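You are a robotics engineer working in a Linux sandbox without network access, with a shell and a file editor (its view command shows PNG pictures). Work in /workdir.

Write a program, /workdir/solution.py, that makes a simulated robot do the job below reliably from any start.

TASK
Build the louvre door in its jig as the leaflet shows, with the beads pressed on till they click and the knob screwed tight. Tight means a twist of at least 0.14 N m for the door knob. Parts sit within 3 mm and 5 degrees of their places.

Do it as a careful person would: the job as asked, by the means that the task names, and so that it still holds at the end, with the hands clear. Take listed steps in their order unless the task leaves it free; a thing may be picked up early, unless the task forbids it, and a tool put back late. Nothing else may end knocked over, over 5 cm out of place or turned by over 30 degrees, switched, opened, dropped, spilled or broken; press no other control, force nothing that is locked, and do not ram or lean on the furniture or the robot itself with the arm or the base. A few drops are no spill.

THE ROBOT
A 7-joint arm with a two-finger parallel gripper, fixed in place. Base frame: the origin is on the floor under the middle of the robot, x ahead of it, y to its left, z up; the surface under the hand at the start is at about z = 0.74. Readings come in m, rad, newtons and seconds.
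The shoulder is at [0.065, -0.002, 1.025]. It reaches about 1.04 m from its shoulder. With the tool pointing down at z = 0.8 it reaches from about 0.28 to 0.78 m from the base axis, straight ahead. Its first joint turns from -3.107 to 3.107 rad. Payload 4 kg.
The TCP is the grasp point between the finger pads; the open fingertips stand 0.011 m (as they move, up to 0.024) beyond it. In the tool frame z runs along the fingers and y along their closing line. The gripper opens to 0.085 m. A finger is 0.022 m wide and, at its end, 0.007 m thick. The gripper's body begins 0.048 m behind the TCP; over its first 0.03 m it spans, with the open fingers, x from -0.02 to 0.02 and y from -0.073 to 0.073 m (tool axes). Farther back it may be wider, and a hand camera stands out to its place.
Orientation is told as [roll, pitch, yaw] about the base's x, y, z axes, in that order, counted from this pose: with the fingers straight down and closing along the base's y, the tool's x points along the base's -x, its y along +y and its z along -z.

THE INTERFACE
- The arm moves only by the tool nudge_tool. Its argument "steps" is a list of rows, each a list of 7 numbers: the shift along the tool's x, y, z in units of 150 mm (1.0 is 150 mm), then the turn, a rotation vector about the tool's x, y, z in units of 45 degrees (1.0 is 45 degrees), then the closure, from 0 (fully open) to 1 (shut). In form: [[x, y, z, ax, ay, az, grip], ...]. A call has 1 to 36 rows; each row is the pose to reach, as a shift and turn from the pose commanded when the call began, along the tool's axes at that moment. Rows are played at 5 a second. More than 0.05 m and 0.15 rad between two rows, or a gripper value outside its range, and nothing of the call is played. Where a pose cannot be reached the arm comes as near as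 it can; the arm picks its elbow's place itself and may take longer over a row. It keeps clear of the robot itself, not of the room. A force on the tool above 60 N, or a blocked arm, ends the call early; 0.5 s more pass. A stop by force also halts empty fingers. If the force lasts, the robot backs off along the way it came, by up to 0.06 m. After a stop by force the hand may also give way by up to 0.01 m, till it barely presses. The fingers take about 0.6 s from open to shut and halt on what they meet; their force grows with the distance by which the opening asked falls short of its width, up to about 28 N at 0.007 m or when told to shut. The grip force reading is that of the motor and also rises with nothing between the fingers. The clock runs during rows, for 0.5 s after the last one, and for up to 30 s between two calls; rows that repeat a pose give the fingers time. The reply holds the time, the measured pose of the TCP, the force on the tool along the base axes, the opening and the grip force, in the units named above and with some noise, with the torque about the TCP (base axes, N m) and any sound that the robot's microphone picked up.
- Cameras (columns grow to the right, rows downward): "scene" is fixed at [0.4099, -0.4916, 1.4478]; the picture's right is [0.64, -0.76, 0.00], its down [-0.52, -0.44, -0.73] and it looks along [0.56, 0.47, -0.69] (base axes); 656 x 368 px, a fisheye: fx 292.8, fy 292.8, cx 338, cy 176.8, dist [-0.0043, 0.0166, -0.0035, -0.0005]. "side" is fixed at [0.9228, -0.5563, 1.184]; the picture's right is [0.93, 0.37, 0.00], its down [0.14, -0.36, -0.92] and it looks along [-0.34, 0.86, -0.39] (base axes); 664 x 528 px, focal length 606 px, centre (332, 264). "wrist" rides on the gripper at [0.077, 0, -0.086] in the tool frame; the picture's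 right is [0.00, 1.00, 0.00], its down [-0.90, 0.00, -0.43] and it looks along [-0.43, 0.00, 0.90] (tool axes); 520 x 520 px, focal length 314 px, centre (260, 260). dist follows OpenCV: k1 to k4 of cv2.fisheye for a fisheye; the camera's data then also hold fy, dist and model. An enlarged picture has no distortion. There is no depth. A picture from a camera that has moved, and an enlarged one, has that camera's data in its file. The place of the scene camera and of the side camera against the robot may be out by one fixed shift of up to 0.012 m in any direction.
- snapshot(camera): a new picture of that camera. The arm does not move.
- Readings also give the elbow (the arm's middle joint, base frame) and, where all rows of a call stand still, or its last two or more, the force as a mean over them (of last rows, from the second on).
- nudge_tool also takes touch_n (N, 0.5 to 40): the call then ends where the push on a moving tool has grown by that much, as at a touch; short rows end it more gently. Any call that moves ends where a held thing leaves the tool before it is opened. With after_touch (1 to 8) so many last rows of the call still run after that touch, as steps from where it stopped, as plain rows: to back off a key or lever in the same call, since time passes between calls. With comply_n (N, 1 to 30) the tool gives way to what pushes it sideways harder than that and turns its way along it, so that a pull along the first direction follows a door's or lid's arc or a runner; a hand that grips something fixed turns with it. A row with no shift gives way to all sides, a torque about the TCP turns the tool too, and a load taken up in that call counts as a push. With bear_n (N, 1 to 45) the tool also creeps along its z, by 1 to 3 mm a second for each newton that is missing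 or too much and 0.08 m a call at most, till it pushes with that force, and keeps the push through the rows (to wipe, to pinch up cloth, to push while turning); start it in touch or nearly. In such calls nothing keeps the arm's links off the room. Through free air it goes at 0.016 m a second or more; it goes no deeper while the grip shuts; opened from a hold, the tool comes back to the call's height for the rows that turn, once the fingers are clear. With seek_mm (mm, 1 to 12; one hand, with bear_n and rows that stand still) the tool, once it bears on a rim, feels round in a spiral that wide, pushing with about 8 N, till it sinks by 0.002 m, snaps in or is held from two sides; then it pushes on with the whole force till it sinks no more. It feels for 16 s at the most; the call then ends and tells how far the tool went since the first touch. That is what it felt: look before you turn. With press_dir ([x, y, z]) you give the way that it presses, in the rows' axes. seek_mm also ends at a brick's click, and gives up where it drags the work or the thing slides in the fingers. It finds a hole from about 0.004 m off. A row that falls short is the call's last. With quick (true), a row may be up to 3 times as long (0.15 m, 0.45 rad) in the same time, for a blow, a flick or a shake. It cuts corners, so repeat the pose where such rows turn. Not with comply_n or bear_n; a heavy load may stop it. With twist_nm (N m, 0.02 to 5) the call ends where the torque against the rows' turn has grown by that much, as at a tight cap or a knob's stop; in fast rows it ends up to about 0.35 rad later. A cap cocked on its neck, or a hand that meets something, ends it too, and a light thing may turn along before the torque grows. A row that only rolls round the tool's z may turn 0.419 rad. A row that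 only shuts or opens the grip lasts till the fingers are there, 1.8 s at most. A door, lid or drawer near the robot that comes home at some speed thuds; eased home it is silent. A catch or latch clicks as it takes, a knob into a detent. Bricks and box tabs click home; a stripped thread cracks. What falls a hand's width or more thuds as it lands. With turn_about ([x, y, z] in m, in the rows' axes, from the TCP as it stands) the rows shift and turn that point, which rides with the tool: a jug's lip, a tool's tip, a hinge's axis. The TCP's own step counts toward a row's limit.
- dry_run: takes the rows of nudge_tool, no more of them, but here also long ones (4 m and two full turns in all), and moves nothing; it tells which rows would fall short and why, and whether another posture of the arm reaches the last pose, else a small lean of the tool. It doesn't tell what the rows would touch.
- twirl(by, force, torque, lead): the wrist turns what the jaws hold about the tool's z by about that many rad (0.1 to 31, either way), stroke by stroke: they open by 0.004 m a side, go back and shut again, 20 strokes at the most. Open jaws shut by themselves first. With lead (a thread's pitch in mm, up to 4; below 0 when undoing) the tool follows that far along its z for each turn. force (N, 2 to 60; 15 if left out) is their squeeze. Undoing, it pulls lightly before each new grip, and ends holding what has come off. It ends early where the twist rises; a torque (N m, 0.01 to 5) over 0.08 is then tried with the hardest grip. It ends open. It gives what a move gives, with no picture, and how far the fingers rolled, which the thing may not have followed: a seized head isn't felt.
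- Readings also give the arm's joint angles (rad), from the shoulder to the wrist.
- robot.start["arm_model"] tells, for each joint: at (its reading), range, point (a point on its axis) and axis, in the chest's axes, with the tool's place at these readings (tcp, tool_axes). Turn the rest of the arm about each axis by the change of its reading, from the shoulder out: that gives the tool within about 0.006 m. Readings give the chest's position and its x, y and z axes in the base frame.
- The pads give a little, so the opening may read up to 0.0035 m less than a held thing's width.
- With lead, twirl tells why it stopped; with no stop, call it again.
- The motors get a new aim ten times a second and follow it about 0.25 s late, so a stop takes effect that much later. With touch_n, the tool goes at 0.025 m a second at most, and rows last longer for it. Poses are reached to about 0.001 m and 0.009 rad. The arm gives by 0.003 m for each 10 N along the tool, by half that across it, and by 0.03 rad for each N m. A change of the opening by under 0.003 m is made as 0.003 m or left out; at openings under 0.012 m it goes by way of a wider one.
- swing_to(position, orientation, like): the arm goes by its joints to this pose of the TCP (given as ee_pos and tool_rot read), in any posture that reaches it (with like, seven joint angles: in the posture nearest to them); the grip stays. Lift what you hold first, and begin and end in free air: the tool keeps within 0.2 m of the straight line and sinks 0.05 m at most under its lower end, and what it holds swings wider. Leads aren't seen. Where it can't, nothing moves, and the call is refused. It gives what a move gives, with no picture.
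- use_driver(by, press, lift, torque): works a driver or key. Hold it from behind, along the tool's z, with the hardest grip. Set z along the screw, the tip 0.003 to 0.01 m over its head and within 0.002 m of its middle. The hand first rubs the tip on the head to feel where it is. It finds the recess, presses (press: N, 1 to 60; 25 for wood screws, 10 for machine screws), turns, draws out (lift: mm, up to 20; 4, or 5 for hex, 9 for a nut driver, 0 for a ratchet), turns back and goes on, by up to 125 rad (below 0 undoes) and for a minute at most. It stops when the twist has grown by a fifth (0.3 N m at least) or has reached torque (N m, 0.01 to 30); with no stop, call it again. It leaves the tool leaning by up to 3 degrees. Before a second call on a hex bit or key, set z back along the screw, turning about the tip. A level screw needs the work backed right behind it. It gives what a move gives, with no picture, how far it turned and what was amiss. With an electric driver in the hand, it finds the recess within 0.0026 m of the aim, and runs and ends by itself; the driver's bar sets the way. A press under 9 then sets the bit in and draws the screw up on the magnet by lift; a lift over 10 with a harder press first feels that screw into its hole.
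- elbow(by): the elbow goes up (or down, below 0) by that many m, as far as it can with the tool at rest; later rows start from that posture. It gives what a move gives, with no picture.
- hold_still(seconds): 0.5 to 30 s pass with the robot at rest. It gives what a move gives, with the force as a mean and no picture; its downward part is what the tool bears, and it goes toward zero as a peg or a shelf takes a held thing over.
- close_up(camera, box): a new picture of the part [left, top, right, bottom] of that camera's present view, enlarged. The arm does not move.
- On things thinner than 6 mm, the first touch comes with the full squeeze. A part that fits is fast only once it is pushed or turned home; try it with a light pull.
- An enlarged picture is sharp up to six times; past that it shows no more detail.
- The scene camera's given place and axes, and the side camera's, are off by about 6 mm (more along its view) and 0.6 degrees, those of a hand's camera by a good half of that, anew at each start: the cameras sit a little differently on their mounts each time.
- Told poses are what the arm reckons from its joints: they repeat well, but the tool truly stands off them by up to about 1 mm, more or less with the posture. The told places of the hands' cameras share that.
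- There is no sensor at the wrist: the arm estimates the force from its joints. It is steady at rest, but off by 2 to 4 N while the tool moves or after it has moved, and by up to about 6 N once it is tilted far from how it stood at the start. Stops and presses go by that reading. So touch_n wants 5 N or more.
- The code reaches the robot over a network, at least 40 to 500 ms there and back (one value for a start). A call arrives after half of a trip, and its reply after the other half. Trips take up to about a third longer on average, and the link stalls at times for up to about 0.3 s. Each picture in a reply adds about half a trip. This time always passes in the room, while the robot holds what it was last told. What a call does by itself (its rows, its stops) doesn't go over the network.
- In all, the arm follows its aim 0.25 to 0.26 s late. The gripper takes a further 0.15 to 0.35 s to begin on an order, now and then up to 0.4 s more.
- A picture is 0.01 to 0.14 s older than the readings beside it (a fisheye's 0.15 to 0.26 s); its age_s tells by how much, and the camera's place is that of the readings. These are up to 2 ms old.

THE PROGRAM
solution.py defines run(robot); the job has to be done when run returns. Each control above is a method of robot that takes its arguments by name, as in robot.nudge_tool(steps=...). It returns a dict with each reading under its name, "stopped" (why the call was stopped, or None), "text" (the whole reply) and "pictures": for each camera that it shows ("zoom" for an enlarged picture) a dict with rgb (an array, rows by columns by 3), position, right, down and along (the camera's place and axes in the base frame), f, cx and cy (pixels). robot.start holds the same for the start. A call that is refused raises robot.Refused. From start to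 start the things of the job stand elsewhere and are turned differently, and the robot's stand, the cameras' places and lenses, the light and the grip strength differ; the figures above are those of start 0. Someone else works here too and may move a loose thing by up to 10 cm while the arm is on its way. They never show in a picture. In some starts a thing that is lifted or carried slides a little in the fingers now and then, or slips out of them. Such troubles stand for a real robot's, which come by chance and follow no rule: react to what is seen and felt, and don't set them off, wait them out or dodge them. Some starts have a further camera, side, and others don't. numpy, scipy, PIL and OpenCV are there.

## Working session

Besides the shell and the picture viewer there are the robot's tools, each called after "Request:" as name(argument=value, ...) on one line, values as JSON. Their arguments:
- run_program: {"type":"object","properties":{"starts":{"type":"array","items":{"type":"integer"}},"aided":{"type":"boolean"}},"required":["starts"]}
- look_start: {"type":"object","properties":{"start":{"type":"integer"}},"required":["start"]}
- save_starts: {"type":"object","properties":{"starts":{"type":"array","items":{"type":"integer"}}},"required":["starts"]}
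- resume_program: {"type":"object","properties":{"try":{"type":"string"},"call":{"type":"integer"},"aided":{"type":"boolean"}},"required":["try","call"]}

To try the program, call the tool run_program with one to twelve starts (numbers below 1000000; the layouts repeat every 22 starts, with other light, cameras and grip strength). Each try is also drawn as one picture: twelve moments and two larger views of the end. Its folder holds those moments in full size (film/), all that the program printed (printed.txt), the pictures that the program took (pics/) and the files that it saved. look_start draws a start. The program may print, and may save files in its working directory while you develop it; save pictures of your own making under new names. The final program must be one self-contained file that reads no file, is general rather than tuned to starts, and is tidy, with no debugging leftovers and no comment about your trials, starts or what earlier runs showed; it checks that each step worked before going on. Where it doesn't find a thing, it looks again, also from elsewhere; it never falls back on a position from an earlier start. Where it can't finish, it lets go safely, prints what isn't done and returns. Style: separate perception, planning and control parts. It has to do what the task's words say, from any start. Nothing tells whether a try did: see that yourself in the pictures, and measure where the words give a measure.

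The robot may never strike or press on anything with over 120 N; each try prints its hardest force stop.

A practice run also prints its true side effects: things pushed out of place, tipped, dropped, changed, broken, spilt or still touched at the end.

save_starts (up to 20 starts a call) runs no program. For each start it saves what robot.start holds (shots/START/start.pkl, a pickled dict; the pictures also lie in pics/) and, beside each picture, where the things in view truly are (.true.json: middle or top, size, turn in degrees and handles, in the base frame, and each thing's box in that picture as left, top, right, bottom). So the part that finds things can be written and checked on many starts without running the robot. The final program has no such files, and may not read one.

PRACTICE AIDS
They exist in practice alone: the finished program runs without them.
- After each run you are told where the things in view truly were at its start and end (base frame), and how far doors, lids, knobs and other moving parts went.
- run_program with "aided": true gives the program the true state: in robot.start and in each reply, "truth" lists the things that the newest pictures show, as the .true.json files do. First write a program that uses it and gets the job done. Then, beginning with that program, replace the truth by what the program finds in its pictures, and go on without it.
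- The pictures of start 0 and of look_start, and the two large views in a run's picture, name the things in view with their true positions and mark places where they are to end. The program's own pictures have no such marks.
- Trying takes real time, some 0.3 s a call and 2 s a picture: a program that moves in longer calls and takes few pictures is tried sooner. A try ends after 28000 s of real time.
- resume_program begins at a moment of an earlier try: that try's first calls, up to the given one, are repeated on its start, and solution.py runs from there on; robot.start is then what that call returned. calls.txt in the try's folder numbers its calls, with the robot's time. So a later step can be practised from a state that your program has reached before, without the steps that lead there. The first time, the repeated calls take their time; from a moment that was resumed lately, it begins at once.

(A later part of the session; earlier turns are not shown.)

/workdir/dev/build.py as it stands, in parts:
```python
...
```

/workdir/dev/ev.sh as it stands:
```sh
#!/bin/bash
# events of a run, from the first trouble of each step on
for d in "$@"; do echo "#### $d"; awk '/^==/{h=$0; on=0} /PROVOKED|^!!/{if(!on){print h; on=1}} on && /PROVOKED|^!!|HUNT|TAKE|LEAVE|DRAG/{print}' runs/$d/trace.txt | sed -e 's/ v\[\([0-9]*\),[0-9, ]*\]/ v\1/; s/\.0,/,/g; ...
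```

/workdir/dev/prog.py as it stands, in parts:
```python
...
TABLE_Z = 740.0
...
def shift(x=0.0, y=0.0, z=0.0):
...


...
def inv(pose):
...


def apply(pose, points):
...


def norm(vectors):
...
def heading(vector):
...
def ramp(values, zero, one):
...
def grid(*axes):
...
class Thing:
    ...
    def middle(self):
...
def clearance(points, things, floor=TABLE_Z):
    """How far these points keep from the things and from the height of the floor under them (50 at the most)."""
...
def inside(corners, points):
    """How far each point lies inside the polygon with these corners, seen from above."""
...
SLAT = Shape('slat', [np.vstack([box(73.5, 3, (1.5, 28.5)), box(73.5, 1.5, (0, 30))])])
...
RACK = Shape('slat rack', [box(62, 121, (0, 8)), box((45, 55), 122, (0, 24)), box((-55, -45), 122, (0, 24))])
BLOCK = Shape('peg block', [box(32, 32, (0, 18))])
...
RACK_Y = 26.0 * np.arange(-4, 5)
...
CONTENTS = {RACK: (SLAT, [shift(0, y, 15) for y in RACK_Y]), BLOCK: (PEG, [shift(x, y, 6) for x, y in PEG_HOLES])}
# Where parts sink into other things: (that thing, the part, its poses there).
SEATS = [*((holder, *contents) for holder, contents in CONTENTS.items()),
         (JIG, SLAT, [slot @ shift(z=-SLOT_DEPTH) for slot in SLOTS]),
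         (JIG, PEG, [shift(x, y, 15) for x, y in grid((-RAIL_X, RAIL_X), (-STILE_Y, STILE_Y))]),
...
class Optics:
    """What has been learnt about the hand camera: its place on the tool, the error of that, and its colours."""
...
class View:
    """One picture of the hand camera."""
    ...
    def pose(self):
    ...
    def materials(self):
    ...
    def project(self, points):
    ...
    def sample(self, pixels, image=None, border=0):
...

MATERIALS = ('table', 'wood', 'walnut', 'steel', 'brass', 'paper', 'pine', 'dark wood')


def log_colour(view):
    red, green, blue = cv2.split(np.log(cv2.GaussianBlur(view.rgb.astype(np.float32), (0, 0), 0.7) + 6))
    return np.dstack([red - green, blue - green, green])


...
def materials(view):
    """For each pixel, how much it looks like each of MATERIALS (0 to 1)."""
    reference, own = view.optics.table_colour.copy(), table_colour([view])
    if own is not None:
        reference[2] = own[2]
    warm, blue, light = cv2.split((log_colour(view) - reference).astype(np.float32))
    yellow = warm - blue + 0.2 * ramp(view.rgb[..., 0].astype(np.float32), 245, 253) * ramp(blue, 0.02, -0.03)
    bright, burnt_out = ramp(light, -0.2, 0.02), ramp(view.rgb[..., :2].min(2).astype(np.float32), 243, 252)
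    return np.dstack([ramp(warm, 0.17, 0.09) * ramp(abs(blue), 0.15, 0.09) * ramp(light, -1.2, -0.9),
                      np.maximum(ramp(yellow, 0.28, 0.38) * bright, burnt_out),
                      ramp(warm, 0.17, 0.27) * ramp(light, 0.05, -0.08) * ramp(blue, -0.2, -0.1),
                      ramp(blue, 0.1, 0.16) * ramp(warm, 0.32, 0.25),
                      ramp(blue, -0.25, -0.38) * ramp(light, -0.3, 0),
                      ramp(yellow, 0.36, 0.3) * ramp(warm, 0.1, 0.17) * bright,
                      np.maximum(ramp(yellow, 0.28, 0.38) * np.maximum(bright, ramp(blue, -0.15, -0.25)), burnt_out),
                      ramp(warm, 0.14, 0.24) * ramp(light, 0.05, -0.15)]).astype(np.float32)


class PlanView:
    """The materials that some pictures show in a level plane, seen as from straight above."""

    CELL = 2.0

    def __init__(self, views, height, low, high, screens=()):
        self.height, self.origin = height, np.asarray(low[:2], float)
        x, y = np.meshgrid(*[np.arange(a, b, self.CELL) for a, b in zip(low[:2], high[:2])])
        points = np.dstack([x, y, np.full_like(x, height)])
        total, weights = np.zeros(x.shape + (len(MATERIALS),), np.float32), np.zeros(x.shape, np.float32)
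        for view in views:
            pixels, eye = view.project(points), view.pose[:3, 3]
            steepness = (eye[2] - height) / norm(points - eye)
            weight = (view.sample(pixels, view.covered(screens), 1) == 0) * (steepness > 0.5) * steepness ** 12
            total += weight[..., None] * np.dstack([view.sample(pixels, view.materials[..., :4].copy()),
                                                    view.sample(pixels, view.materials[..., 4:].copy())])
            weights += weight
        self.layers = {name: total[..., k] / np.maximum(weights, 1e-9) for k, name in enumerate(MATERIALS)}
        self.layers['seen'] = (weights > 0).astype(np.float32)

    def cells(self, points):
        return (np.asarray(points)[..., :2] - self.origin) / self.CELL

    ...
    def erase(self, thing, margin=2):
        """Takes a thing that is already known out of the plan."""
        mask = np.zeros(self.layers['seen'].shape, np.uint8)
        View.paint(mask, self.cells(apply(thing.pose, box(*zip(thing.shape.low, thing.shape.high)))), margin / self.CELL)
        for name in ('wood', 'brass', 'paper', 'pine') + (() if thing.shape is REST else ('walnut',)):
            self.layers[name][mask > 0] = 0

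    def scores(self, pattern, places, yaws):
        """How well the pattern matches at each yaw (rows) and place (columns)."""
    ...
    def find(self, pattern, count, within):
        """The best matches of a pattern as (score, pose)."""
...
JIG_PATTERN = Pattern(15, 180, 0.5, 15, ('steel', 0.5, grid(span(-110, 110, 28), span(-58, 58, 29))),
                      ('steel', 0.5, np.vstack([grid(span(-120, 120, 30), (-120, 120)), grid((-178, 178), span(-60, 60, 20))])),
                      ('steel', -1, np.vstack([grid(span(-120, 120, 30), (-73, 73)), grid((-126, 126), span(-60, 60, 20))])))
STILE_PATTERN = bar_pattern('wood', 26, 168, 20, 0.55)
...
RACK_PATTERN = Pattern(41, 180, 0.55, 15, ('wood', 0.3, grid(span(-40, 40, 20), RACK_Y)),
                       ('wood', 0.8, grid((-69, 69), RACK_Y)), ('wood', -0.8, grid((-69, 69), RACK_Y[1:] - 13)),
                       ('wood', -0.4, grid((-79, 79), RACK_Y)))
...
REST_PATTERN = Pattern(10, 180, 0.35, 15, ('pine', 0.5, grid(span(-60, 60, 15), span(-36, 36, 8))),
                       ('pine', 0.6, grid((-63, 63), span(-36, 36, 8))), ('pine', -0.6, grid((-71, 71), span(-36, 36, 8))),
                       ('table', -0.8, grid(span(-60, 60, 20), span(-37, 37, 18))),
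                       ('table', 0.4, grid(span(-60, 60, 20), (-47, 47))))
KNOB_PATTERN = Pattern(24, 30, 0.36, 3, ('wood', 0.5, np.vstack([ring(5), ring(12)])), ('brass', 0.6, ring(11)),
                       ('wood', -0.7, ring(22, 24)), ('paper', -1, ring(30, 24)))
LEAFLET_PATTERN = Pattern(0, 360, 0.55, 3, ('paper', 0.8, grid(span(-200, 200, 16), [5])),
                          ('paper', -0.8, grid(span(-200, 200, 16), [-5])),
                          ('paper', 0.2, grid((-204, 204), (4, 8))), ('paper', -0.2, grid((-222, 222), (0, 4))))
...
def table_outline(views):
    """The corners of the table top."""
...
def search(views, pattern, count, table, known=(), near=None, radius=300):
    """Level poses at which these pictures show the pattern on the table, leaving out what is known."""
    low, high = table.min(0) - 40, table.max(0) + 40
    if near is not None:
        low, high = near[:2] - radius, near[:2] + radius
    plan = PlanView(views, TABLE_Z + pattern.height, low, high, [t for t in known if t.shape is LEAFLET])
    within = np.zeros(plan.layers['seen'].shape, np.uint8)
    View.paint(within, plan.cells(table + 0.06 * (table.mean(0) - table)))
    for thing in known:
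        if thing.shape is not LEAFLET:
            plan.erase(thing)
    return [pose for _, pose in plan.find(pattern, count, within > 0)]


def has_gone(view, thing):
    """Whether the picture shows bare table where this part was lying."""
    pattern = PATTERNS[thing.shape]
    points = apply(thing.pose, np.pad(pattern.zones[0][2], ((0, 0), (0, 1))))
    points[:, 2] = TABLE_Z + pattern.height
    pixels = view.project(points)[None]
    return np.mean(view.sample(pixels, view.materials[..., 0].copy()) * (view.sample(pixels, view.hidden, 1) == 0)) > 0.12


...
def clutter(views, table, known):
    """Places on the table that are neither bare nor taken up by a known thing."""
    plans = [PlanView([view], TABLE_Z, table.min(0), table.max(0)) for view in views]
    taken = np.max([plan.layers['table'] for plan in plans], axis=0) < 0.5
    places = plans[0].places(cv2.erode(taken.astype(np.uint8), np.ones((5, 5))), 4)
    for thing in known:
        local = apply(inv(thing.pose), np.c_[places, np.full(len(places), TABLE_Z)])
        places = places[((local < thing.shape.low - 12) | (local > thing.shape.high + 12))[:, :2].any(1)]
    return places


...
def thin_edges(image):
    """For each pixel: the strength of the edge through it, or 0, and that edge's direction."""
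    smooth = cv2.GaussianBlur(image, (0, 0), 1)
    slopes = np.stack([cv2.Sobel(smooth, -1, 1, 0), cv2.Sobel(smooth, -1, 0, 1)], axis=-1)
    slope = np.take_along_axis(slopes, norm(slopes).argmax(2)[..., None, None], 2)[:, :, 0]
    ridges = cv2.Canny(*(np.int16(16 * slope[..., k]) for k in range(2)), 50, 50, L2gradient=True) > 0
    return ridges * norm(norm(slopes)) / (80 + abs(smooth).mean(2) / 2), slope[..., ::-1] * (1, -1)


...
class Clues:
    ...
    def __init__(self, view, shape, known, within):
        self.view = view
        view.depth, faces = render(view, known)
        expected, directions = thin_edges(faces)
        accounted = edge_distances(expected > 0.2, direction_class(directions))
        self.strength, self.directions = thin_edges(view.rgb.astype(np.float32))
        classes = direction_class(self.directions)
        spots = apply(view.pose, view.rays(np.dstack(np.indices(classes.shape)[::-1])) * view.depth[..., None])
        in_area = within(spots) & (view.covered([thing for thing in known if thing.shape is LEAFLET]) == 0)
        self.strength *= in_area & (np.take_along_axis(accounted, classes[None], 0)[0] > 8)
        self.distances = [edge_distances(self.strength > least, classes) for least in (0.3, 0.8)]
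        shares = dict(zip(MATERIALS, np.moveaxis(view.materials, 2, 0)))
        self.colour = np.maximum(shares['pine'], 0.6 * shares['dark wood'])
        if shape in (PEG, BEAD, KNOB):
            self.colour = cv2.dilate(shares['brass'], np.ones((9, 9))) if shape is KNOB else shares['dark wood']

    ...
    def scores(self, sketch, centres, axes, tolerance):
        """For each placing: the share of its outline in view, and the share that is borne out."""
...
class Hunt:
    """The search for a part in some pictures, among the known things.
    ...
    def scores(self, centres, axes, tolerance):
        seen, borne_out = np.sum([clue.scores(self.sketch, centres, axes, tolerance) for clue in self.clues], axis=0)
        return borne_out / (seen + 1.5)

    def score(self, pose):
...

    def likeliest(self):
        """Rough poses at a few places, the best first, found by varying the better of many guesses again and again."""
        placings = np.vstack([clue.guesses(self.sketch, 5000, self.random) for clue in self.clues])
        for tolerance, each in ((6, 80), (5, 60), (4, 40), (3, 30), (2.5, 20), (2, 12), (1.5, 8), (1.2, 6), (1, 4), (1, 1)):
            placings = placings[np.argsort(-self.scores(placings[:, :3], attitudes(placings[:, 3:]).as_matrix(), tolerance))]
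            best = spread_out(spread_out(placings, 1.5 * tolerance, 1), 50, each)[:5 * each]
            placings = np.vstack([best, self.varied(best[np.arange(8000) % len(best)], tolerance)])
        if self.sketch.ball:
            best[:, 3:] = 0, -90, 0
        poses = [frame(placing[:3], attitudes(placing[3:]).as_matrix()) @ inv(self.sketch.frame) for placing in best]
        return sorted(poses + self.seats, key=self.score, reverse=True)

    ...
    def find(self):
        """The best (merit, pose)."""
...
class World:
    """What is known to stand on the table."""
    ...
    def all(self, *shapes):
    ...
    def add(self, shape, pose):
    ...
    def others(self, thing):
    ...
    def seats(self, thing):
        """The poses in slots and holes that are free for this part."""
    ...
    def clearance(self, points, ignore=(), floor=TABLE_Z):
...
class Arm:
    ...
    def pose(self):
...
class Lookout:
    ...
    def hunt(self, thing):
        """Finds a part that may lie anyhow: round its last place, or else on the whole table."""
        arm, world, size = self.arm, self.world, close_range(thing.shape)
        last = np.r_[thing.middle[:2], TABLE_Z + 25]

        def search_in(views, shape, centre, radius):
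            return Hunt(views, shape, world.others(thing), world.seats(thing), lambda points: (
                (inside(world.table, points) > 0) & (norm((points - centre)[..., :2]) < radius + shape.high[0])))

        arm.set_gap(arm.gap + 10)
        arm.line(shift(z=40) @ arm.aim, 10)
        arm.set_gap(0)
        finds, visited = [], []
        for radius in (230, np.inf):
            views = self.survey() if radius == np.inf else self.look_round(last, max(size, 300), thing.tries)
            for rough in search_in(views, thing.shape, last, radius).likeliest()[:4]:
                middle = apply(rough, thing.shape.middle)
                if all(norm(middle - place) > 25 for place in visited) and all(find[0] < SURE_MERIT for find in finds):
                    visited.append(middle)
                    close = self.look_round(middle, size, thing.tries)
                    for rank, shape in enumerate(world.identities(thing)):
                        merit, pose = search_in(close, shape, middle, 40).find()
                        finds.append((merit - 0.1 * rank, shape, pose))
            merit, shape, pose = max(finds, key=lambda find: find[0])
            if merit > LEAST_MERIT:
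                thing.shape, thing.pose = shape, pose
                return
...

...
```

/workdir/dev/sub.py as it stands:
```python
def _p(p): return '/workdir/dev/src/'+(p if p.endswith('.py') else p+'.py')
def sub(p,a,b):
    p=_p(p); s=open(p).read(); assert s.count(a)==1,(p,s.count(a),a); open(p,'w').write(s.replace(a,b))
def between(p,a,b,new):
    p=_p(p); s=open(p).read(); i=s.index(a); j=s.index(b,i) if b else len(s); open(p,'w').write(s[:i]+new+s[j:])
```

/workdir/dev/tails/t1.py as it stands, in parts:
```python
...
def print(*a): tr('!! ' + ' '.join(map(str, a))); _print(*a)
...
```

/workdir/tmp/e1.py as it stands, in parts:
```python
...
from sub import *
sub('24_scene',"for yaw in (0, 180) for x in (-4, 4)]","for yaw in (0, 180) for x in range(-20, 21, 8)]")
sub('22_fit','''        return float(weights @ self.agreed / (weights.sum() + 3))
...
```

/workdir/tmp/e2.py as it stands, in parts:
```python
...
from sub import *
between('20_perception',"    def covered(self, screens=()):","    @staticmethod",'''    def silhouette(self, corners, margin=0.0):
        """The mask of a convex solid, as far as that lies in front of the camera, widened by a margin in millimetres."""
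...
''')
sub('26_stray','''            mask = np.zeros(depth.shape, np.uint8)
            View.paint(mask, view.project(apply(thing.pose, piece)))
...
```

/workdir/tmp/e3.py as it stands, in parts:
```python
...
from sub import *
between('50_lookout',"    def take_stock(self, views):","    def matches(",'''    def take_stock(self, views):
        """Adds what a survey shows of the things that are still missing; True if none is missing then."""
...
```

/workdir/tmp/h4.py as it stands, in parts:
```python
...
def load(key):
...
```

View /workdir/tmp/a.png

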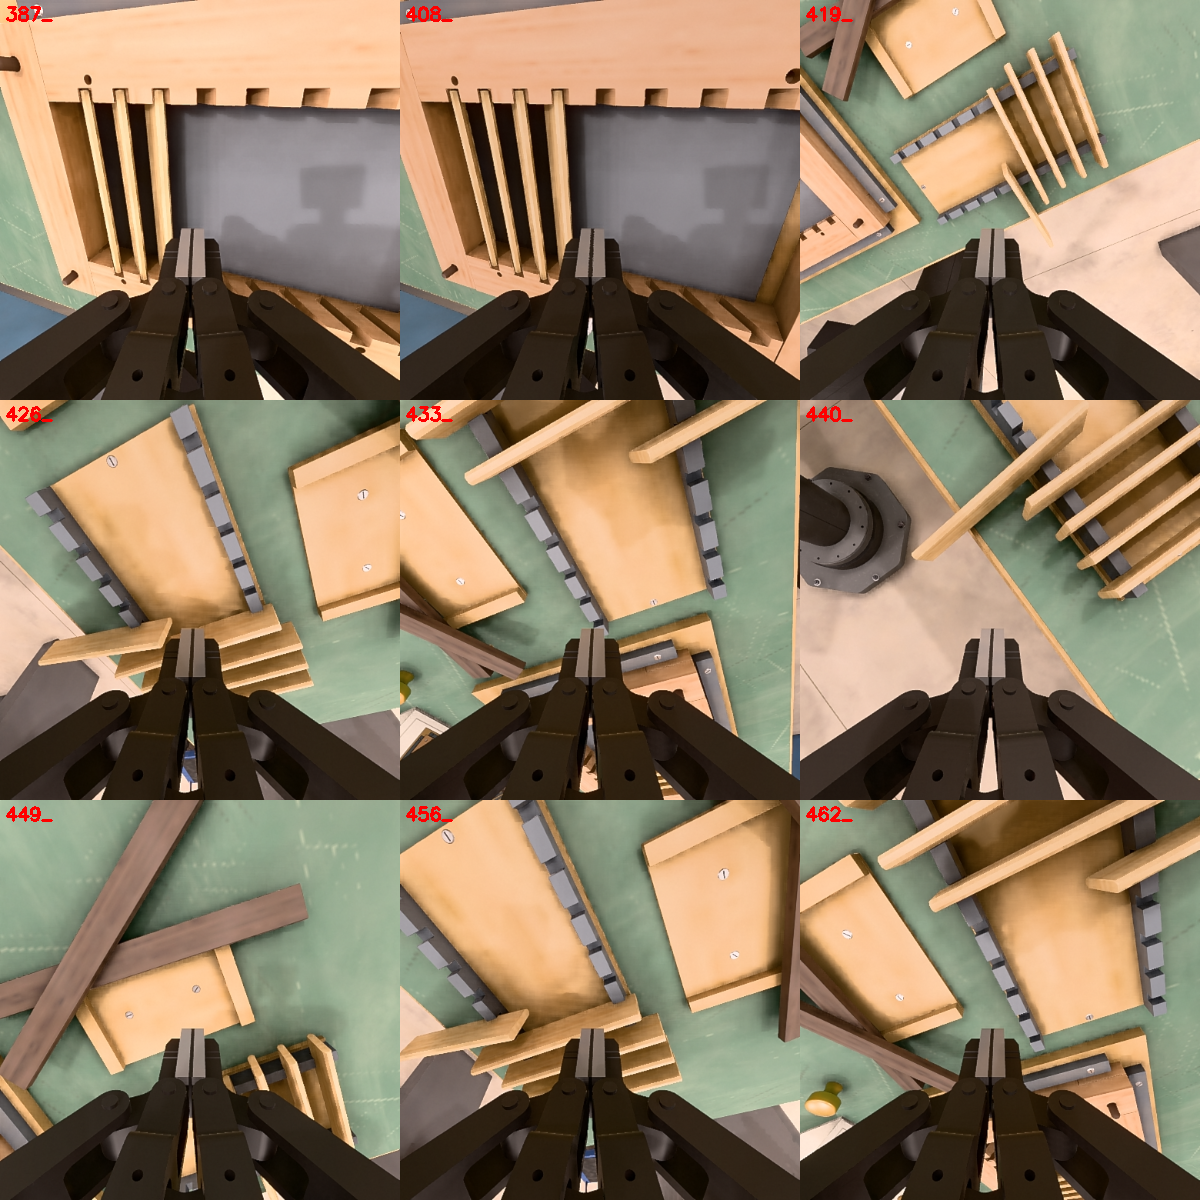

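```bash
cd /workdir && ls runs/038_start160/film; python3 - <<'E'
import glob,cv2,numpy as np,pickle,sys
sys.path.insert(0,'/workdir/dev')
from prog import *
C=pickle.load(open('/workdir/runs/038_start160/ckpt.pkl','rb'))
print([(c['step'],c['calls']) for c in C])
J=C[0]['jig']
for c in (C[0],C[-1]):
    print([(n,apply(inv(J),p[:3,3]).round().tolist(),round(heading((inv(J)@p)[:3,0]))) for n,p in c['things'] if n in('bead','bead rest','rail','slat rack')])
fs=sorted(glob.glob('/workdir/runs/038_start160/pics/*wrist.png'))
print(len(fs),[f.split('/')[-1][:3] for f in fs])
import json
# pictures that show the rest or the rack
R=[p for n,p in C[0]['things'] if n=='bead rest'][0][:3,3]
sel=[]
for f in fs:
    d=json.load(open(f[:-4]+'.json')); 
    v=R/1000-np.array(d['position']); z=v@d['along']; x=v@d['right']/z; y=v@d['down']/z
    if z>0 and abs(x)<0.75 and -0.75<y<0.3: sel.append(f)
print([f.split('/')[-1][:3] for f in sel])
E
```

```text
00_0s.png
01_30s.png
02_84s.png
03_114s.png
04_152s.png
05_234s.png
06_308s.png
07_431s.png
08_558s.png
09_696s.png
10_956s.png
11_1052s.png
[(0, 37), (1, 51), (2, 66), (3, 81), (4, 139), (5, 160), (6, 179), (7, 261), (8, 282), (9, 303), (10, 323), (11, 343), (12, 363)]
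[('slat rack', [345.0, -96.0, -12.0], 90), ('rail', [433.0, 188.0, -12.0], 163), ('rail', [-453.0, -73.0, -12.0], 111), ('bead', [345.0, 75.0, 0.0], -180), ('bead', [345.0, 20.0, 0.0], 179), ('bead rest', [345.0, 46.0, -12.0], -180)]
[('slat rack', [345.0, -96.0, -12.0], 90), ('bead', [345.0, 75.0, 0.0], -180), ('bead', [345.0, 20.0, 0.0], 179), ('bead rest', [345.0, 46.0, -12.0], -180), ('rail', [-147.0, 0.0, 0.0], 90), ('rail', [146.0, 1.0, 0.0], 89)]
115 ['000', '004', '006', '009', '011', '014', '016', '019', '021', '024', '026', '030', '034', '036', '039', '041', '044', '047', '049', '053', '060', '065', '067', '071', '077', '083', '086', '089', '095', '101', '104', '108', '121', '123', '125', '128', '131', '134', '136', '138', '143', '155', '158', '163', '169', '173', '181', '195', '202', '216', '228', '230', '232', '234', '238', '240', '243', '245', '249', '264', '266', '268', '270', '273', '276', '278', '280', '283', '290', '305', '313', '327', '336', '345', '349', '357', '366', '370', '378', '387', '391', '399', '408', '412', '417', '419', '421', '423', '426', '428', '430', '433', '436', '438', '440', '443', '447', '449', '451', '453', '456', '458', '460', '462', '465', '467', '469', '471', '473', '475', '477', '479', '481', '484', '486']
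['019', '021', '121', '123', '125', '131', '134', '136', '138', '417', '419', '423', '426', '430', '433', '443', '447', '449', '451', '453', '456', '460', '462', '473', '477', '479']
```

```bash
cd /workdir && python3 - <<'E'
import glob,cv2,numpy as np
fs=[f'/workdir/runs/038_start160/pics/{k}_wrist.png' for k in ('021','108','121','138','391','412')]
ims=[cv2.putText(cv2.resize(cv2.imread(f),(400,400)),f.split('/')[-1][:4],(5,20),0,0.6,(0,0,255),2) for f in fs]
cv2.imwrite('/workdir/tmp/a.png',np.vstack([np.hstack(ims[i:i+3]) for i in (0,3)]))
E
```

```text
(no output)
```

View /workdir/tmp/a.png

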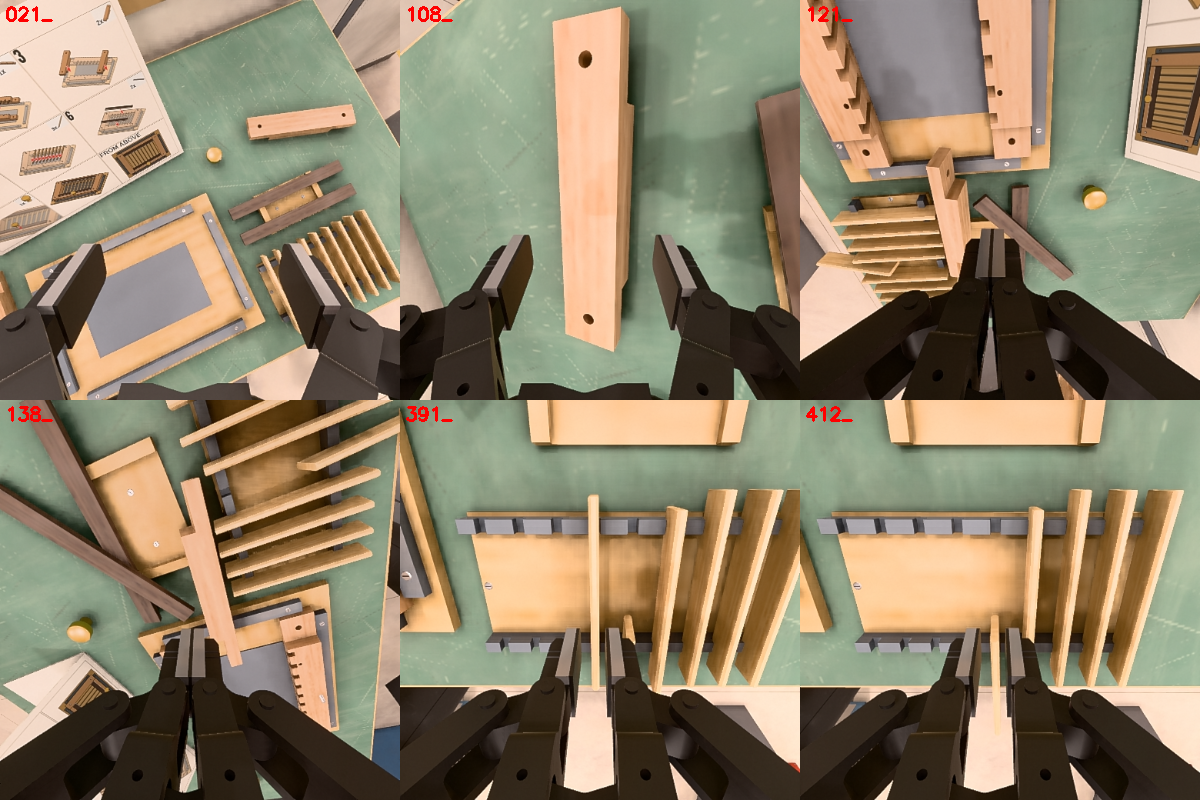

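```bash
cd /workdir && cat > tmp/m1.py <<'E'
import sys,json,glob,pickle,time,resource,tracemalloc; sys.path.insert(0,'/workdir/dev')
from prog import *
SH={s.name:s for s in list(globals().values()) if isinstance(s,Shape)}
np.set_printoptions(precision=2,suppress=True)
c=pickle.load(open('/workdir/runs/038_start160/ckpt.pkl','rb'))[-1]
o=Optics(); vars(o).update(c['optics']); w=World(); w.table=c['table']; J=c['jig']
for n,p in c['things']: w.add(SH[n],p)
def view(k,gap=0):
    f=f'/workdir/runs/038_start160/pics/{k:03d}_wrist'; d=json.load(open(f+'.json')); d['rgb']=cv2.imread(f+'.png')[...,::-1]
    return View(d,gap,o)
t=min(w.all(SLAT),key=lambda s:norm(s.middle[:2]-(661,-39)))
def rss(): return resource.getrusage(resource.RUSAGE_SELF).ru_maxrss//1024
print('base',rss())
def search_in(views,centre,radius,margin=0):
    return Hunt(views,SLAT,w.others(t),w.seats(t),lambda p:(inside(w.table,p)>-margin)&(norm((p-centre)[...,:2])<radius+73.5))
if sys.argv[1]=='survey':
    vs=[view(k) for k in (465,467,469,471,473,475,477,479,481,484,486)]; t0=time.time()
    h=search_in(vs,t.middle,np.inf); print('clues',rss(),time.time()-t0)
    r=h.likeliest(); print('likeliest',rss(),time.time()-t0,[(apply(p,SLAT.middle).round(),round(h.score(p),2)) for p in r[:4]])
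if sys.argv[1]=='kit':
    vs=[view(k,85) for k in (4,6,9,11,14,16,19,21,24,26)]; t0=time.time()
    tb=table_outline(vs); print('outline',rss(),time.time()-t0)
    for p in (LEAFLET_PATTERN,JIG_PATTERN,RACK_PATTERN,STILE_PATTERN,REST_PATTERN,KNOB_PATTERN): search(vs,p,1,tb); print(rss(),end=' ')
    clutter(vs,tb,w.things); print('clutter',rss(),time.time()-t0)
if sys.argv[1]=='close':
    for margin in (0,80):
        h=search_in([view(k) for k in (417,419,421,423)],t.middle,230,margin); r=h.likeliest()
        print(margin,[(apply(p,SLAT.middle).round(),round(h.score(p),2)) for p in r[:4]])
        for ks,mid in (((426,428,430,433),r[0]),((436,438,440,443),r[1])):
            for cen in (apply(mid,SLAT.middle),np.array([596,-104,762])):
                h=search_in([view(k) for k in ks],cen,40,margin); m,p=h.find(); print('  ',ks,cen.round(),round(m,2),apply(p,SLAT.middle).round(),p[2,:3],round(h.score(p),2),round(clearance(apply(p,h.surface),h.known),1))
E
python3 tmp/m1.py survey; python3 tmp/m1.py kit; python3 tmp/m1.py close
```

```text
base 102
clues 420 3.847259044647217
likeliest 582 9.479722499847412 [(array([263., 181., 731.]), np.float64(0.44)), (array([270., 173., 732.]), np.float64(0.43)), (array([281., 162., 733.]), np.float64(0.42)), (array([321., 124., 729.]), np.float64(0.4))]
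base 102
outline 513 1.9873998165130615
513 513 513 513 513 513 clutter 513 12.47806191444397
base 102
0 [(array([647.,  10., 744.]), np.float64(0.37)), (array([ 596., -106.,  760.]), np.float64(0.32)), (array([800.,  67., 750.]), np.float64(0.29)), (array([677., -17., 740.]), np.float64(0.28))]
   (426, 428, 430, 433) [647.  10. 744.] 0.99 [608. -28. 742.] [-0.    0.99 -0.15] 0.18 -4.0
   (426, 428, 430, 433) [ 596 -104  762] 0.53 [605. -27. 740.] [-0.    0.88 -0.47] 0.0 -9.0
   (436, 438, 440, 443) [ 596. -106.  760.] 0.82 [626. -75. 771.] [-0.22  0.    0.97] 0.23 -4.1
   (436, 438, 440, 443) [ 596 -104  762] 0.75 [636. -64. 775.] [-0.23  0.    0.97] 0.21 -4.6
80 [(array([ 597., -105.,  761.]), np.float64(0.42)), (array([ 634., -189.,  730.]), np.float64(0.37)), (array([647.,  10., 744.]), np.float64(0.36)), (array([ 619., -176.,  731.]), np.float64(0.36))]
   (426, 428, 430, 433) [ 597. -105.  761.] 0.97 [ 597. -105.  762.] [-0.23  0.    0.97] 0.31 -9.3
   (426, 428, 430, 433) [ 596 -104  762] 0.97 [ 597. -105.  762.] [-0.23  0.    0.97] 0.31 -9.3
   (436, 438, 440, 443) [ 634. -189.  730.] 0.82 [ 575. -122.  735.] [-0.23 -0.37  0.9 ] 0.28 -36.3
   (436, 438, 440, 443) [ 596 -104  762] 0.96 [ 597. -104.  762.] [-0.23 -0.    0.97] 0.34 -9.4
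```

```bash
cd /workdir && grep -n "MATERIALS\|\.materials\|materials(" dev/src/*.py dev/tails/*.py dev/viz.py | cut -c1-150 && python3 - <<'E'
import sys; sys.path.insert(0,'dev')
from sub import *
sub('20_perception','''MATERIALS = ('table', 'wood', 'walnut', 'steel', 'brass', 'paper', 'pine', 'dark wood')


def log_colour''','''def log_colour''')
sub('20_perception','"""For each pixel, how much it looks like each of MATERIALS (0 to 1)."""','"""For each material, how much each pixel looks like it (0 to 1)."""')
between('20_perception','    return np.dstack([ramp(warm, 0.17, 0.09)','class PlanView','''    return {'table': ramp(warm, 0.17, 0.09) * ramp(abs(blue), 0.15, 0.09) * ramp(light, -1.2, -0.9),
            'wood': np.maximum(ramp(yellow, 0.28, 0.38) * bright, burnt_out),
            'walnut': ramp(warm, 0.17, 0.27) * ramp(light, 0.05, -0.08) * ramp(blue, -0.2, -0.1),
            'steel': ramp(blue, 0.1, 0.16) * ramp(warm, 0.32, 0.25),
            'brass': ramp(blue, -0.25, -0.38) * ramp(light, -0.3, 0),
            'paper': ramp(yellow, 0.36, 0.3) * ramp(warm, 0.1, 0.17) * bright,
            'pine': np.maximum(ramp(yellow, 0.28, 0.38) * np.maximum(bright, ramp(blue, -0.15, -0.25)), burnt_out),
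            'dark wood': ramp(warm, 0.14, 0.24) * ramp(light, 0.05, -0.15)}


''')
between('20_perception','        x, y = np.meshgrid(*[np.arange(a, b, self.CELL)','    def cells(self','''        xs, ys = (np.arange(a, b, self.CELL) for a, b in zip(low[:2], high[:2]))
        weights = np.zeros((len(ys), len(xs)), np.float32)
        self.layers = collections.defaultdict(lambda: np.zeros_like(weights))
        for view in views:
            covered, eye = view.covered(screens), view.pose[:3, 3]
            for strip in (slice(row, row + 100) for row in range(0, len(ys), 100)):
                points = np.dstack(np.meshgrid(xs, ys[strip], height))
                pixels, steepness = view.project(points), (eye[2] - height) / norm(points - eye)
                weight = (view.sample(pixels, covered, 1) == 0) * (steepness > 0.5) * steepness ** 12
                weights[strip] += weight
                for name, shares in view.materials.items():
                    self.layers[name][strip] += weight * view.sample(pixels, shares)
        for layer in self.layers.values():
            layer /= np.maximum(weights, 1e-9)

''')
sub('20_perception',"        self.height, self.origin = height, np.asarray(low[:2], float)","        self.origin = np.asarray(low[:2], float)")
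sub('20_perception',"points = np.dstack(np.meshgrid(xs, ys[strip], height))","points = np.concatenate(np.meshgrid(xs, ys[strip], height), axis=2)")
sub('20_perception',"np.zeros(self.layers['seen'].shape, np.uint8)","np.zeros_like(self.layers['table'], np.uint8)")
sub('24_scene',"np.zeros(plan.layers['seen'].shape, np.uint8)","np.zeros_like(plan.layers['table'], np.uint8)")
sub('24_scene',"view.materials[..., 0].copy()","view.materials['table']")
between('24_scene',"    plans = [PlanView([view], TABLE_Z","    for thing in known:\n        local","""    taken = True
    for view in views:
        plan = PlanView([view], TABLE_Z, table.min(0), table.max(0))
        taken &= plan.layers['table'] < 0.5
    places = plan.places(cv2.erode(taken.astype(np.uint8), np.ones((5, 5))), 4)
""")
sub('26_stray',"shares = dict(zip(MATERIALS, np.moveaxis(view.materials, 2, 0)))","shares = materials(view)")
sub('26_stray',"slope[..., ::-1] * (1, -1)","slope[..., ::-1] * np.float32((1, -1))")
sub('26_stray','''        seen, borne_out = np.sum([clue.scores(self.sketch, centres, axes, tolerance) for clue in self.clues], axis=0)
        return borne_out / (seen + 1.5)
''','''        batches = [slice(first, first + 2000) for first in range(0, len(centres), 2000)]
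        seen, borne_out = np.hstack([np.sum([clue.scores(self.sketch, centres[batch], axes[batch], tolerance)
                                             for clue in self.clues], axis=0) for batch in batches])
        return borne_out / (seen + 1.5) * (centres[:, 2] > TABLE_Z - tolerance)
''')
sub('10_kit','''SEATS = [*((holder, *contents) for holder, contents in CONTENTS.items()),
''','''SEATS = [(BLOCK, *CONTENTS[BLOCK]), (RACK, SLAT, [shift(x, y, 15) for x, y in grid(range(-105, 106, 35), RACK_Y)]),
''')
sub('50_lookout','''        def search_in(views, shape, centre, radius):
            return Hunt(views, shape, world.others(thing), world.seats(thing), lambda points: (
                (inside(world.table, points) > 0) & (norm''','''        def search_in(views, shape, centre, radius, overhang=0):
            return Hunt(views, shape, world.others(thing), world.seats(thing), lambda points: (
                (inside(world.table, points) > -overhang) & (norm''')
sub('50_lookout',"search_in(close, shape, middle, 40).find()","search_in(close, shape, middle, 40, shape.high[0]).find()")
E
grep -n "'seen'\|plan.height" dev/src/*.py; python3 dev/build.py log trace t1; python3 tmp/m1.py survey; python3 tmp/m1.py kit; python3 tmp/m1.py close
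```

```text
dev/src/20_perception.py:39:    def materials(self):
dev/src/20_perception.py:40:        return materials(self)
dev/src/20_perception.py:86:MATERIALS = ('table', 'wood', 'walnut', 'steel', 'brass', 'paper', 'pine', 'dark wood')
dev/src/20_perception.py:105:def materials(view):
dev/src/20_perception.py:106:    """For each pixel, how much it looks like each of MATERIALS (0 to 1)."""
dev/src/20_perception.py:132:        total, weights = np.zeros(x.shape + (len(MATERIALS),), np.float32), np.zeros(x.shape, np.float32)
dev/src/20_perception.py:137:            total += weight[..., None] * np.dstack([view.sample(pixels, view.materials[..., :4].copy()),
dev/src/20_perception.py:138:                                                    view.sample(pixels, view.materials[..., 4:].copy())])
dev/src/20_perception.py:140:        self.layers = {name: total[..., k] / np.maximum(weights, 1e-9) for k, name in enumerate(MATERIALS)}
dev/src/24_scene.py:34:    return np.mean(view.sample(pixels, view.materials[..., 0].copy()) * (view.sample(pixels, view.hidden, 1) == 0)) > 0.12
dev/src/26_stray.py:89:        shares = dict(zip(MATERIALS, np.moveaxis(view.materials, 2, 0)))
built 2263 lines
base 102
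clues 290 3.672213077545166
likeliest 302 8.767885684967041 [(array([ 597., -105.,  761.]), np.float64(0.36)), (array([633., -69., 771.]), np.float64(0.33)), (array([634., -68., 775.]), np.float64(0.31)), (array([452., 302., 773.]), np.float64(0.29))]
base 103
outline 272 1.6620709896087646
272 272 272 272 272 272 clutter 272 10.954566955566406
base 102
0 [(array([647.,  10., 743.]), np.float64(0.38)), (array([812.,  55., 748.]), np.float64(0.33)), (array([ 596., -106.,  759.]), np.float64(0.32)), (array([742., 125., 769.]), np.float64(0.3))]
   (426, 428, 430, 433) [647.  10. 743.] 0.99 [608. -28. 743.] [-0.   -0.99  0.13] 0.18 -4.0
   (426, 428, 430, 433) [ 596 -104  762] 1.18 [ 597. -105.  762.] [ 0.23 -0.    0.97] 0.23 -9.3
   (436, 438, 440, 443) [812.  55. 748.] 0.6 [ 624. -223. 1022.] [-0.82  0.53 -0.22] 0.06 50.0
   (436, 438, 440, 443) [ 596 -104  762] 0.58 [ 599. -104.  754.] [0.23 0.22 0.95] 0.22 -17.5
80 [(array([ 597., -105.,  761.]), np.float64(0.41)), (array([631., -70., 771.]), np.float64(0.29)), (array([795.,  94., 774.]), np.float64(0.29)), (array([635., -65., 775.]), np.float64(0.29))]
   (426, 428, 430, 433) [ 597. -105.  761.] 1.26 [ 597. -105.  762.] [ 0.23 -0.    0.97] 0.3 -9.4
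   (426, 428, 430, 433) [ 596 -104  762] 1.26 [ 597. -105.  762.] [-0.23  0.    0.97] 0.31 -9.3
   (436, 438, 440, 443) [631. -70. 771.] 1.23 [ 597. -104.  762.] [0.23 0.   0.97] 0.31 -9.4
   (436, 438, 440, 443) [ 596 -104  762] 1.26 [ 597. -104.  762.] [-0.23 -0.    0.97] 0.33 -9.4
```

```bash
cd /workdir && python3 dev/build.py log trace t1 resume:038_start160:12; for r in 158 159 161 162 163 164 166 167 168 169; do echo "$r: drops $(grep -c PROVOKED runs/038_start$r/trace.txt) :: $(grep '^!!' runs/038_start$r/trace.txt | grep -v 'slipped\|door is built' | cut -c4-70 | tr '\n' ';') slips $(grep -c 'slipped' runs/038_start$r/trace.txt) drags $(grep -c DRAG runs/038_start$r/trace.txt)"; done
```

```text
resume at call 363
built 2266 lines
158: drops 4 :: slat 2: the slat does not go home;slat 4: no way to take the slat;far bead: the fingers have missed the bead; slips 4 drags 3
159: drops 5 ::  slips 8 drags 0
161: drops 5 :: near bead: the bead is no longer where it was;near bead: the bead is no longer where it was; slips 6 drags 0
162: drops 3 ::  slips 3 drags 0
163: drops 5 ::  slips 5 drags 0
164: drops 6 :: slat 2: the slat is not to be seen on the table;knob: the fingers have missed the knob; slips 6 drags 2
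166: drops 3 ::  slips 3 drags 0
167: drops 3 ::  slips 4 drags 0
168: drops 1 ::  slips 1 drags 0
169: drops 4 :: second stile: the plain stile is no longer where it was; slips 4 drags 0
```

Request:
resume_program(try="038_start160", call=363, aided=true)

```text
start 160: the program ran to its end; ended at 1839 s after 342 calls; force stops 0; side effects: none; picture: runs/039_start160/film.png
truly, at the start (base frame, m): knob stile middle [0.3, 0.449, 0.761], turned 47.0 degrees; plain stile middle [0.252, 0.5, 0.755], turned 45.0 degrees; door rail middle [0.925, 0.099, 0.755], turned -151.0 degrees; door rail middle [0.113, 0.542, 0.755], turned 156.0 degrees; walnut peg middle [0.254, 0.647, 0.767], turned -135.0 degrees; walnut peg middle [0.279, 0.622, 0.767], turned -135.0 degrees; walnut peg middle [0.279, 0.673, 0.767], turned -135.0 degrees; walnut peg middle [0.305, 0.647, 0.767], turned -135.0 degrees; louvre slat middle [0.588, 0.035, 0.77], turned -45.0 degrees; louvre slat middle [0.606, 0.016, 0.77], turned -45.0 degrees; louvre slat middle [0.624, -0.002, 0.77], turned -45.0 degrees; louvre slat middle [0.643, -0.02, 0.77], turned -45.0 degrees; louvre slat middle [0.661, -0.039, 0.77], turned -45.0 degrees; louvre slat middle [0.68, -0.057, 0.77], turned -45.0 degrees; louvre slat middle [0.698, -0.076, 0.77], turned -45.0 degrees; louvre slat middle [0.716, -0.094, 0.77], turned -45.0 degrees
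truly, at the end (base frame, m): knob stile middle [0.422, 0.21, 0.773], turned -45.0 degrees; plain stile middle [0.547, 0.335, 0.767], turned -45.0 degrees; door rail middle [0.589, 0.169, 0.767], turned 135.0 degrees; door rail middle [0.38, 0.377, 0.767], turned 135.0 degrees; walnut peg middle [0.443, 0.438, 0.773], turned -180.0 degrees; walnut peg middle [0.318, 0.314, 0.773], turned -152.0 degrees; walnut peg middle [0.651, 0.231, 0.773], turned 136.0 degrees; walnut peg middle [0.526, 0.106, 0.773], turned -179.0 degrees; louvre slat middle [0.409, 0.348, 0.768], turned -45.0 degrees; louvre slat middle [0.428, 0.33, 0.768], turned -45.0 degrees; louvre slat middle [0.446, 0.311, 0.768], turned -45.0 degrees; louvre slat middle [0.464, 0.293, 0.768], turned -45.0 degrees; louvre slat middle [0.483, 0.274, 0.768], turned -45.0 degrees; louvre slat middle [0.501, 0.256, 0.768], turned -45.0 degrees; louvre slat middle [0.519, 0.237, 0.768], turned -45.0 degrees; louvre slat middle [0.538, 0.219, 0.768], turned -45.0 degrees
slat 5: the slat is no longer where it was
far bead: the bead is no longer where it was
The door is built.
```

```bash
cd /workdir && bash dev/ev.sh 038_start158 | sed -n '1,60p' | cut -c1-120; bash dev/ev.sh 038_start161 | sed -n '/== 17/,$p' | cut -c1-120; bash dev/ev.sh 038_start164 | sed -n '/== 9/,/== 1[0-9]/p;/== 19/,$p' | cut -c1-120;  bash dev/ev.sh 038_start169 | head -12| cut -c1-120; bash dev/ev.sh 039_start160 | cut -c1-120
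```

```text
#### 038_start158
== 4 peg 1
 PROVOKED peg at [-147. -88. 44.]
!! peg 1: the peg SLIP
 HUNT0 peg v41 m=1.41 sc=0.46 at=[-191.7 -118.4 4.1] up=[1. 0. 0.] yaw=-67
 TAKE peg at=[-191.7 -118.4 4.1] up=[1. 0. 0.] yaw=-67 (5, 0.7, 8, 180, 40, 0, 0) w=8.0
 LEAVE at=[55. 195.3 9.1] up=[0. 0. 1.] yaw=128
 HUNT1 peg v51 m=1.48 sc=0.52 at=[55.2 194.7 9.3] up=[0. 0. 1.] yaw=128
 TAKE peg at=[55.2 194.7 9.3] up=[0. 0. 1.] yaw=128 (0, 30, 14, 135, 0, 0, 0) w=8.0
== 9 slat 2
 PROVOKED slat at [147. -1. 48.]
!! slat 2: the slat SLIP
 HUNT2 slat v79 m=1.01 sc=0.25 at=[209.9 -43.7 -9.5] up=[-0.01 1. -0.07] yaw=-90
 HUNT3 slat v83 m=0.79 sc=0.16 at=[182.2 -16.4 -1.4] up=[0.01 0.95 -0.32] yaw=90
 DRAG slat [210. -44. 18.] -> [210. -144. 18.]
 HUNT4 slat v91 m=1.11 sc=0.34 at=[210.2 -127.9 -9.2] up=[0.01 1. 0.01] yaw=-90
 HUNT5 slat v95 m=0.92 sc=0.13 at=[161.8 -8.6 -2.6] up=[-0. 0.43 0.9 ] yaw=90
 HUNT6 slat v99 m=1.11 sc=0.29 at=[210.3 -127.9 -8.8] up=[-0.01 1. 0.01] yaw=90
 TAKE slat at=[210.2 -127.9 -9.2] up=[0.01 1. 0.01] yaw=-90 (40, 1.8, 14, 0, 20, 0, 0) w=30.0
!! slat 2: the slat does not go home
 HUNT7 slat v109 m=1.34 sc=0.36 at=[101.4 -0.2 16.7] up=[0. -0.69 0.72] yaw=-90
== 11 slat 4
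 PROVOKED slat at [147. -1. 48.]
!! slat 4: the slat SLIP
 HUNT8 slat v122 m=1.13 sc=0.30 at=[209.1 -14. -4.1] up=[0. 0.91 0.41] yaw=90
 HUNT9 slat v126 m=0.45 sc=0.03 at=[-17.3 -78.5 21.5] up=[-0. 0.8 -0.6] yaw=-0
 DRAG slat [209. -14. 26.] -> [202. -154. 26.]
 HUNT10 slat v134 m=0.96 sc=0.16 at=[211. -83.5 -10.2] up=[-0. -1. -0.08] yaw=-90
 HUNT11 slat v138 m=0.92 sc=0.25 at=[299.3 -124.4 -7.1] up=[-0. 1. -0.01] yaw=-180
 HUNT12 slat v142 m=1.02 sc=0.22 at=[211.6 -82.8 -9.2] up=[-0.02 0.99 -0.15] yaw=90
 DRAG slat [212. -128. 20.] -> [204. -187. 20.]
 HUNT13 slat v150 m=1.09 sc=0.28 at=[210.5 -118.2 -9.7] up=[-0.01 1. -0.04] yaw=89
 HUNT14 slat v154 m=1.10 sc=0.27 at=[298.9 -124.3 -7.9] up=[-0. 1. -0.07] yaw=-180
 HUNT15 slat v158 m=1.13 sc=0.26 at=[299.9 -124.4 -6.8] up=[0. 1. -0.02] yaw=180
!! slat 4: no way to take the slat
 TAKE slat at=[345.6 -96.3 18.1] up=[0. 0. 1.] yaw=90 (0, 21, 7, 0, 0, 0, 0) w=6.0
== 17 far bead
 PROVOKED bead at [18. 104. 62.]
!! far bead: the bead SLIP
 HUNT20 bead v213 m=1.27 sc=0.38 at=[156.6 97.2 41.4] up=[-0. -0.71 0.7 ] yaw=-3
 TAKE bead at=[156.6 97.2 41.4] up=[-0. -0.71 0.7 ] yaw=-3 (28, 1.5, 16, 0, 0, 24, 0) w=22.6
!! far bead: the fingers have missed the bead
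 HUNT21 bead v222 m=1.38 sc=0.43 at=[156. 94.9 42.2] up=[-0. 0.93 0.37] yaw=177
 TAKE bead at=[156. 94.9 42.2] up=[-0. 0.93 0.37] yaw=177 (28, 16, 16, 180, 10, 0, 0) w=8.0
 LEAVE at=[345.6 36.8 11.3] up=[0. 0.67 0.74] yaw=-179
 TAKE bead at=[345.7 31.7 4.1] up=[0. 0. 1.] yaw=-179 (28, 1.5, 9, 180, 0, 0, 0) w=24.0
== 21 clearing off
!! The door is built.
== 9 slat 2
 PROVOKED slat at [147. 1. 48.]
!! slat 2: the slat SLIP
 HUNT2 slat v77 m=1.27 sc=0.34 at=[207.4 -62.7 -1.7] up=[0. -0.81 0.58] yaw=90
 DRAG slat [207. -63. 29.] -> [197. -142. 29.]
 HUNT3 slat v85 m=0.35 sc=0.18 at=[327. -121.5 157.9] up=[-0.81 -0.17 0.56] yaw=-92
 HUNT4 slat v89 m=0.66 sc=0.14 at=[348.3 -216.9 -25.4] up=[0. -0.24 0.97] yaw=0
 HUNT5 slat v93 m=0.73 sc=0.00 at=[71.5 -121.2 -13.5] up=[-0. 0.97 0.23] yaw=0
 HUNT6 slat v108 m=0.65 sc=0.14 at=[409.1 -218.3 -24.8] up=[0. -0.34 0.94] yaw=-0
!! slat 2: the slat is not to be seen on the table
 HUNT7 slat v116 m=1.03 sc=0.25 at=[209.5 -71.9 -10.5] up=[-0. -0.98 0.21] yaw=-90
 HUNT8 slat v120 m=1.02 sc=0.20 at=[209.2 -72.7 -7.8] up=[-0.04 1. 0.06] yaw=-90
 HUNT9 slat v124 m=0.66 sc=0.15 at=[165.9 -218.5 -25.1] up=[0. -0.34 0.94] yaw=0
 DRAG slat [209. -72. 18.] -> [209. -152. 18.]
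 HUNT10 slat v132 m=1.14 sc=0.31 at=[210.5 -140.6 -9.1] up=[0.01 1. -0.03] yaw=-91
 HUNT11 slat v136 m=1.16 sc=0.28 at=[210.4 -140.5 -8.7] up=[-0.01 1. 0.02] yaw=89
 HUNT12 slat v140 m=0.81 sc=0.00 at=[-12.4 -122.2 -5.9] up=[0. 0.89 -0.46] yaw=0
 TAKE slat at=[210.4 -140.5 -8.7] up=[-0.01 1. 0.02] yaw=89 (-40, 0.7, 14, 0, 0, 0, 0) w=30.0
== 11 slat 4
== 19 knob
!! knob: the fingers have missed the knob
 HUNT17 knob v230 m=1.48 sc=0.14 at=[-86.3 194. 1.6] up=[0.93 0. 0.37] yaw=-16
 TAKE knob at=[-86.3 194. 1.6] up=[0.93 0. 0.37] yaw=-16 (0, 3, 20, 180, 40, 0, 0) w=31.8
 LEAVE at=[-278.5 88.8 3.9] up=[0. 0. 1.] yaw=121
 TAKE knob at=[-278.3 88.6 3.9] up=[-0. -0. 1.] yaw=121 (0, 10, 20, 45, 0, 0, 0) w=31.8
== 21 clearing off
!! The door is built.
#### 038_start169
== 1 second stile
!! second stile: the plain stile is no longer where it was
 TAKE plain stile at=[-271.7 97. 3.1] up=[-0. 0. 1.] yaw=87 (0, 14, 20, 0, 0, 0, 0) w=44.0
== 2 left rail
 PROVOKED rail at [-254. 3. 36.]
!! left rail: the rail SLIP
 HUNT0 rail v37 m=1.56 sc=0.38 at=[-350. -20.2 3.1] up=[-0. 0. 1.] yaw=-31
 TAKE rail at=[-350. -20.2 3.1] up=[-0. 0. 1.] yaw=-31 (0, 14, 20, 180, 0, 0, 0) w=42.0
== 4 peg 1
 PROVOKED peg at [-147. -89. 43.]
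!! peg 1: the peg SLIP
#### 039_start160
== 12 slat 5
!! slat 5: the slat is no longer where it was
 HUNT0 slat v5 m=1.32 sc=0.40 at=[345.2 -186.7 9.7] up=[0.23 -0. 0.97] yaw=91
 TAKE slat at=[345.2 -186.7 9.7] up=[0.23 -0. 0.97] yaw=91 (0, 21, 9, 0, 0, 0, 0) w=6.0
== 17 far bead
!! far bead: the bead is no longer where it was
 HUNT5 bead v58 m=1.35 sc=0.44 at=[326.6 110. 9.5] up=[0.1 0.3 0.95] yaw=-146
 TAKE bead at=[326.6 110. 9.5] up=[0.1 0.3 0.95] yaw=-146 (-28, 1.5, 16, 180, -20, 8, 0) w=25.3
 LEAVE at=[344.7 21.9 11.6] up=[0. 0.3 0.95] yaw=-180
 TAKE bead at=[351.7 23.3 4.2] up=[-0. 0. 1.] yaw=-180 (-28, 1.5, 16, 180, 0, 0, 0) w=24.0
== 21 clearing off
!! The door is built.
```

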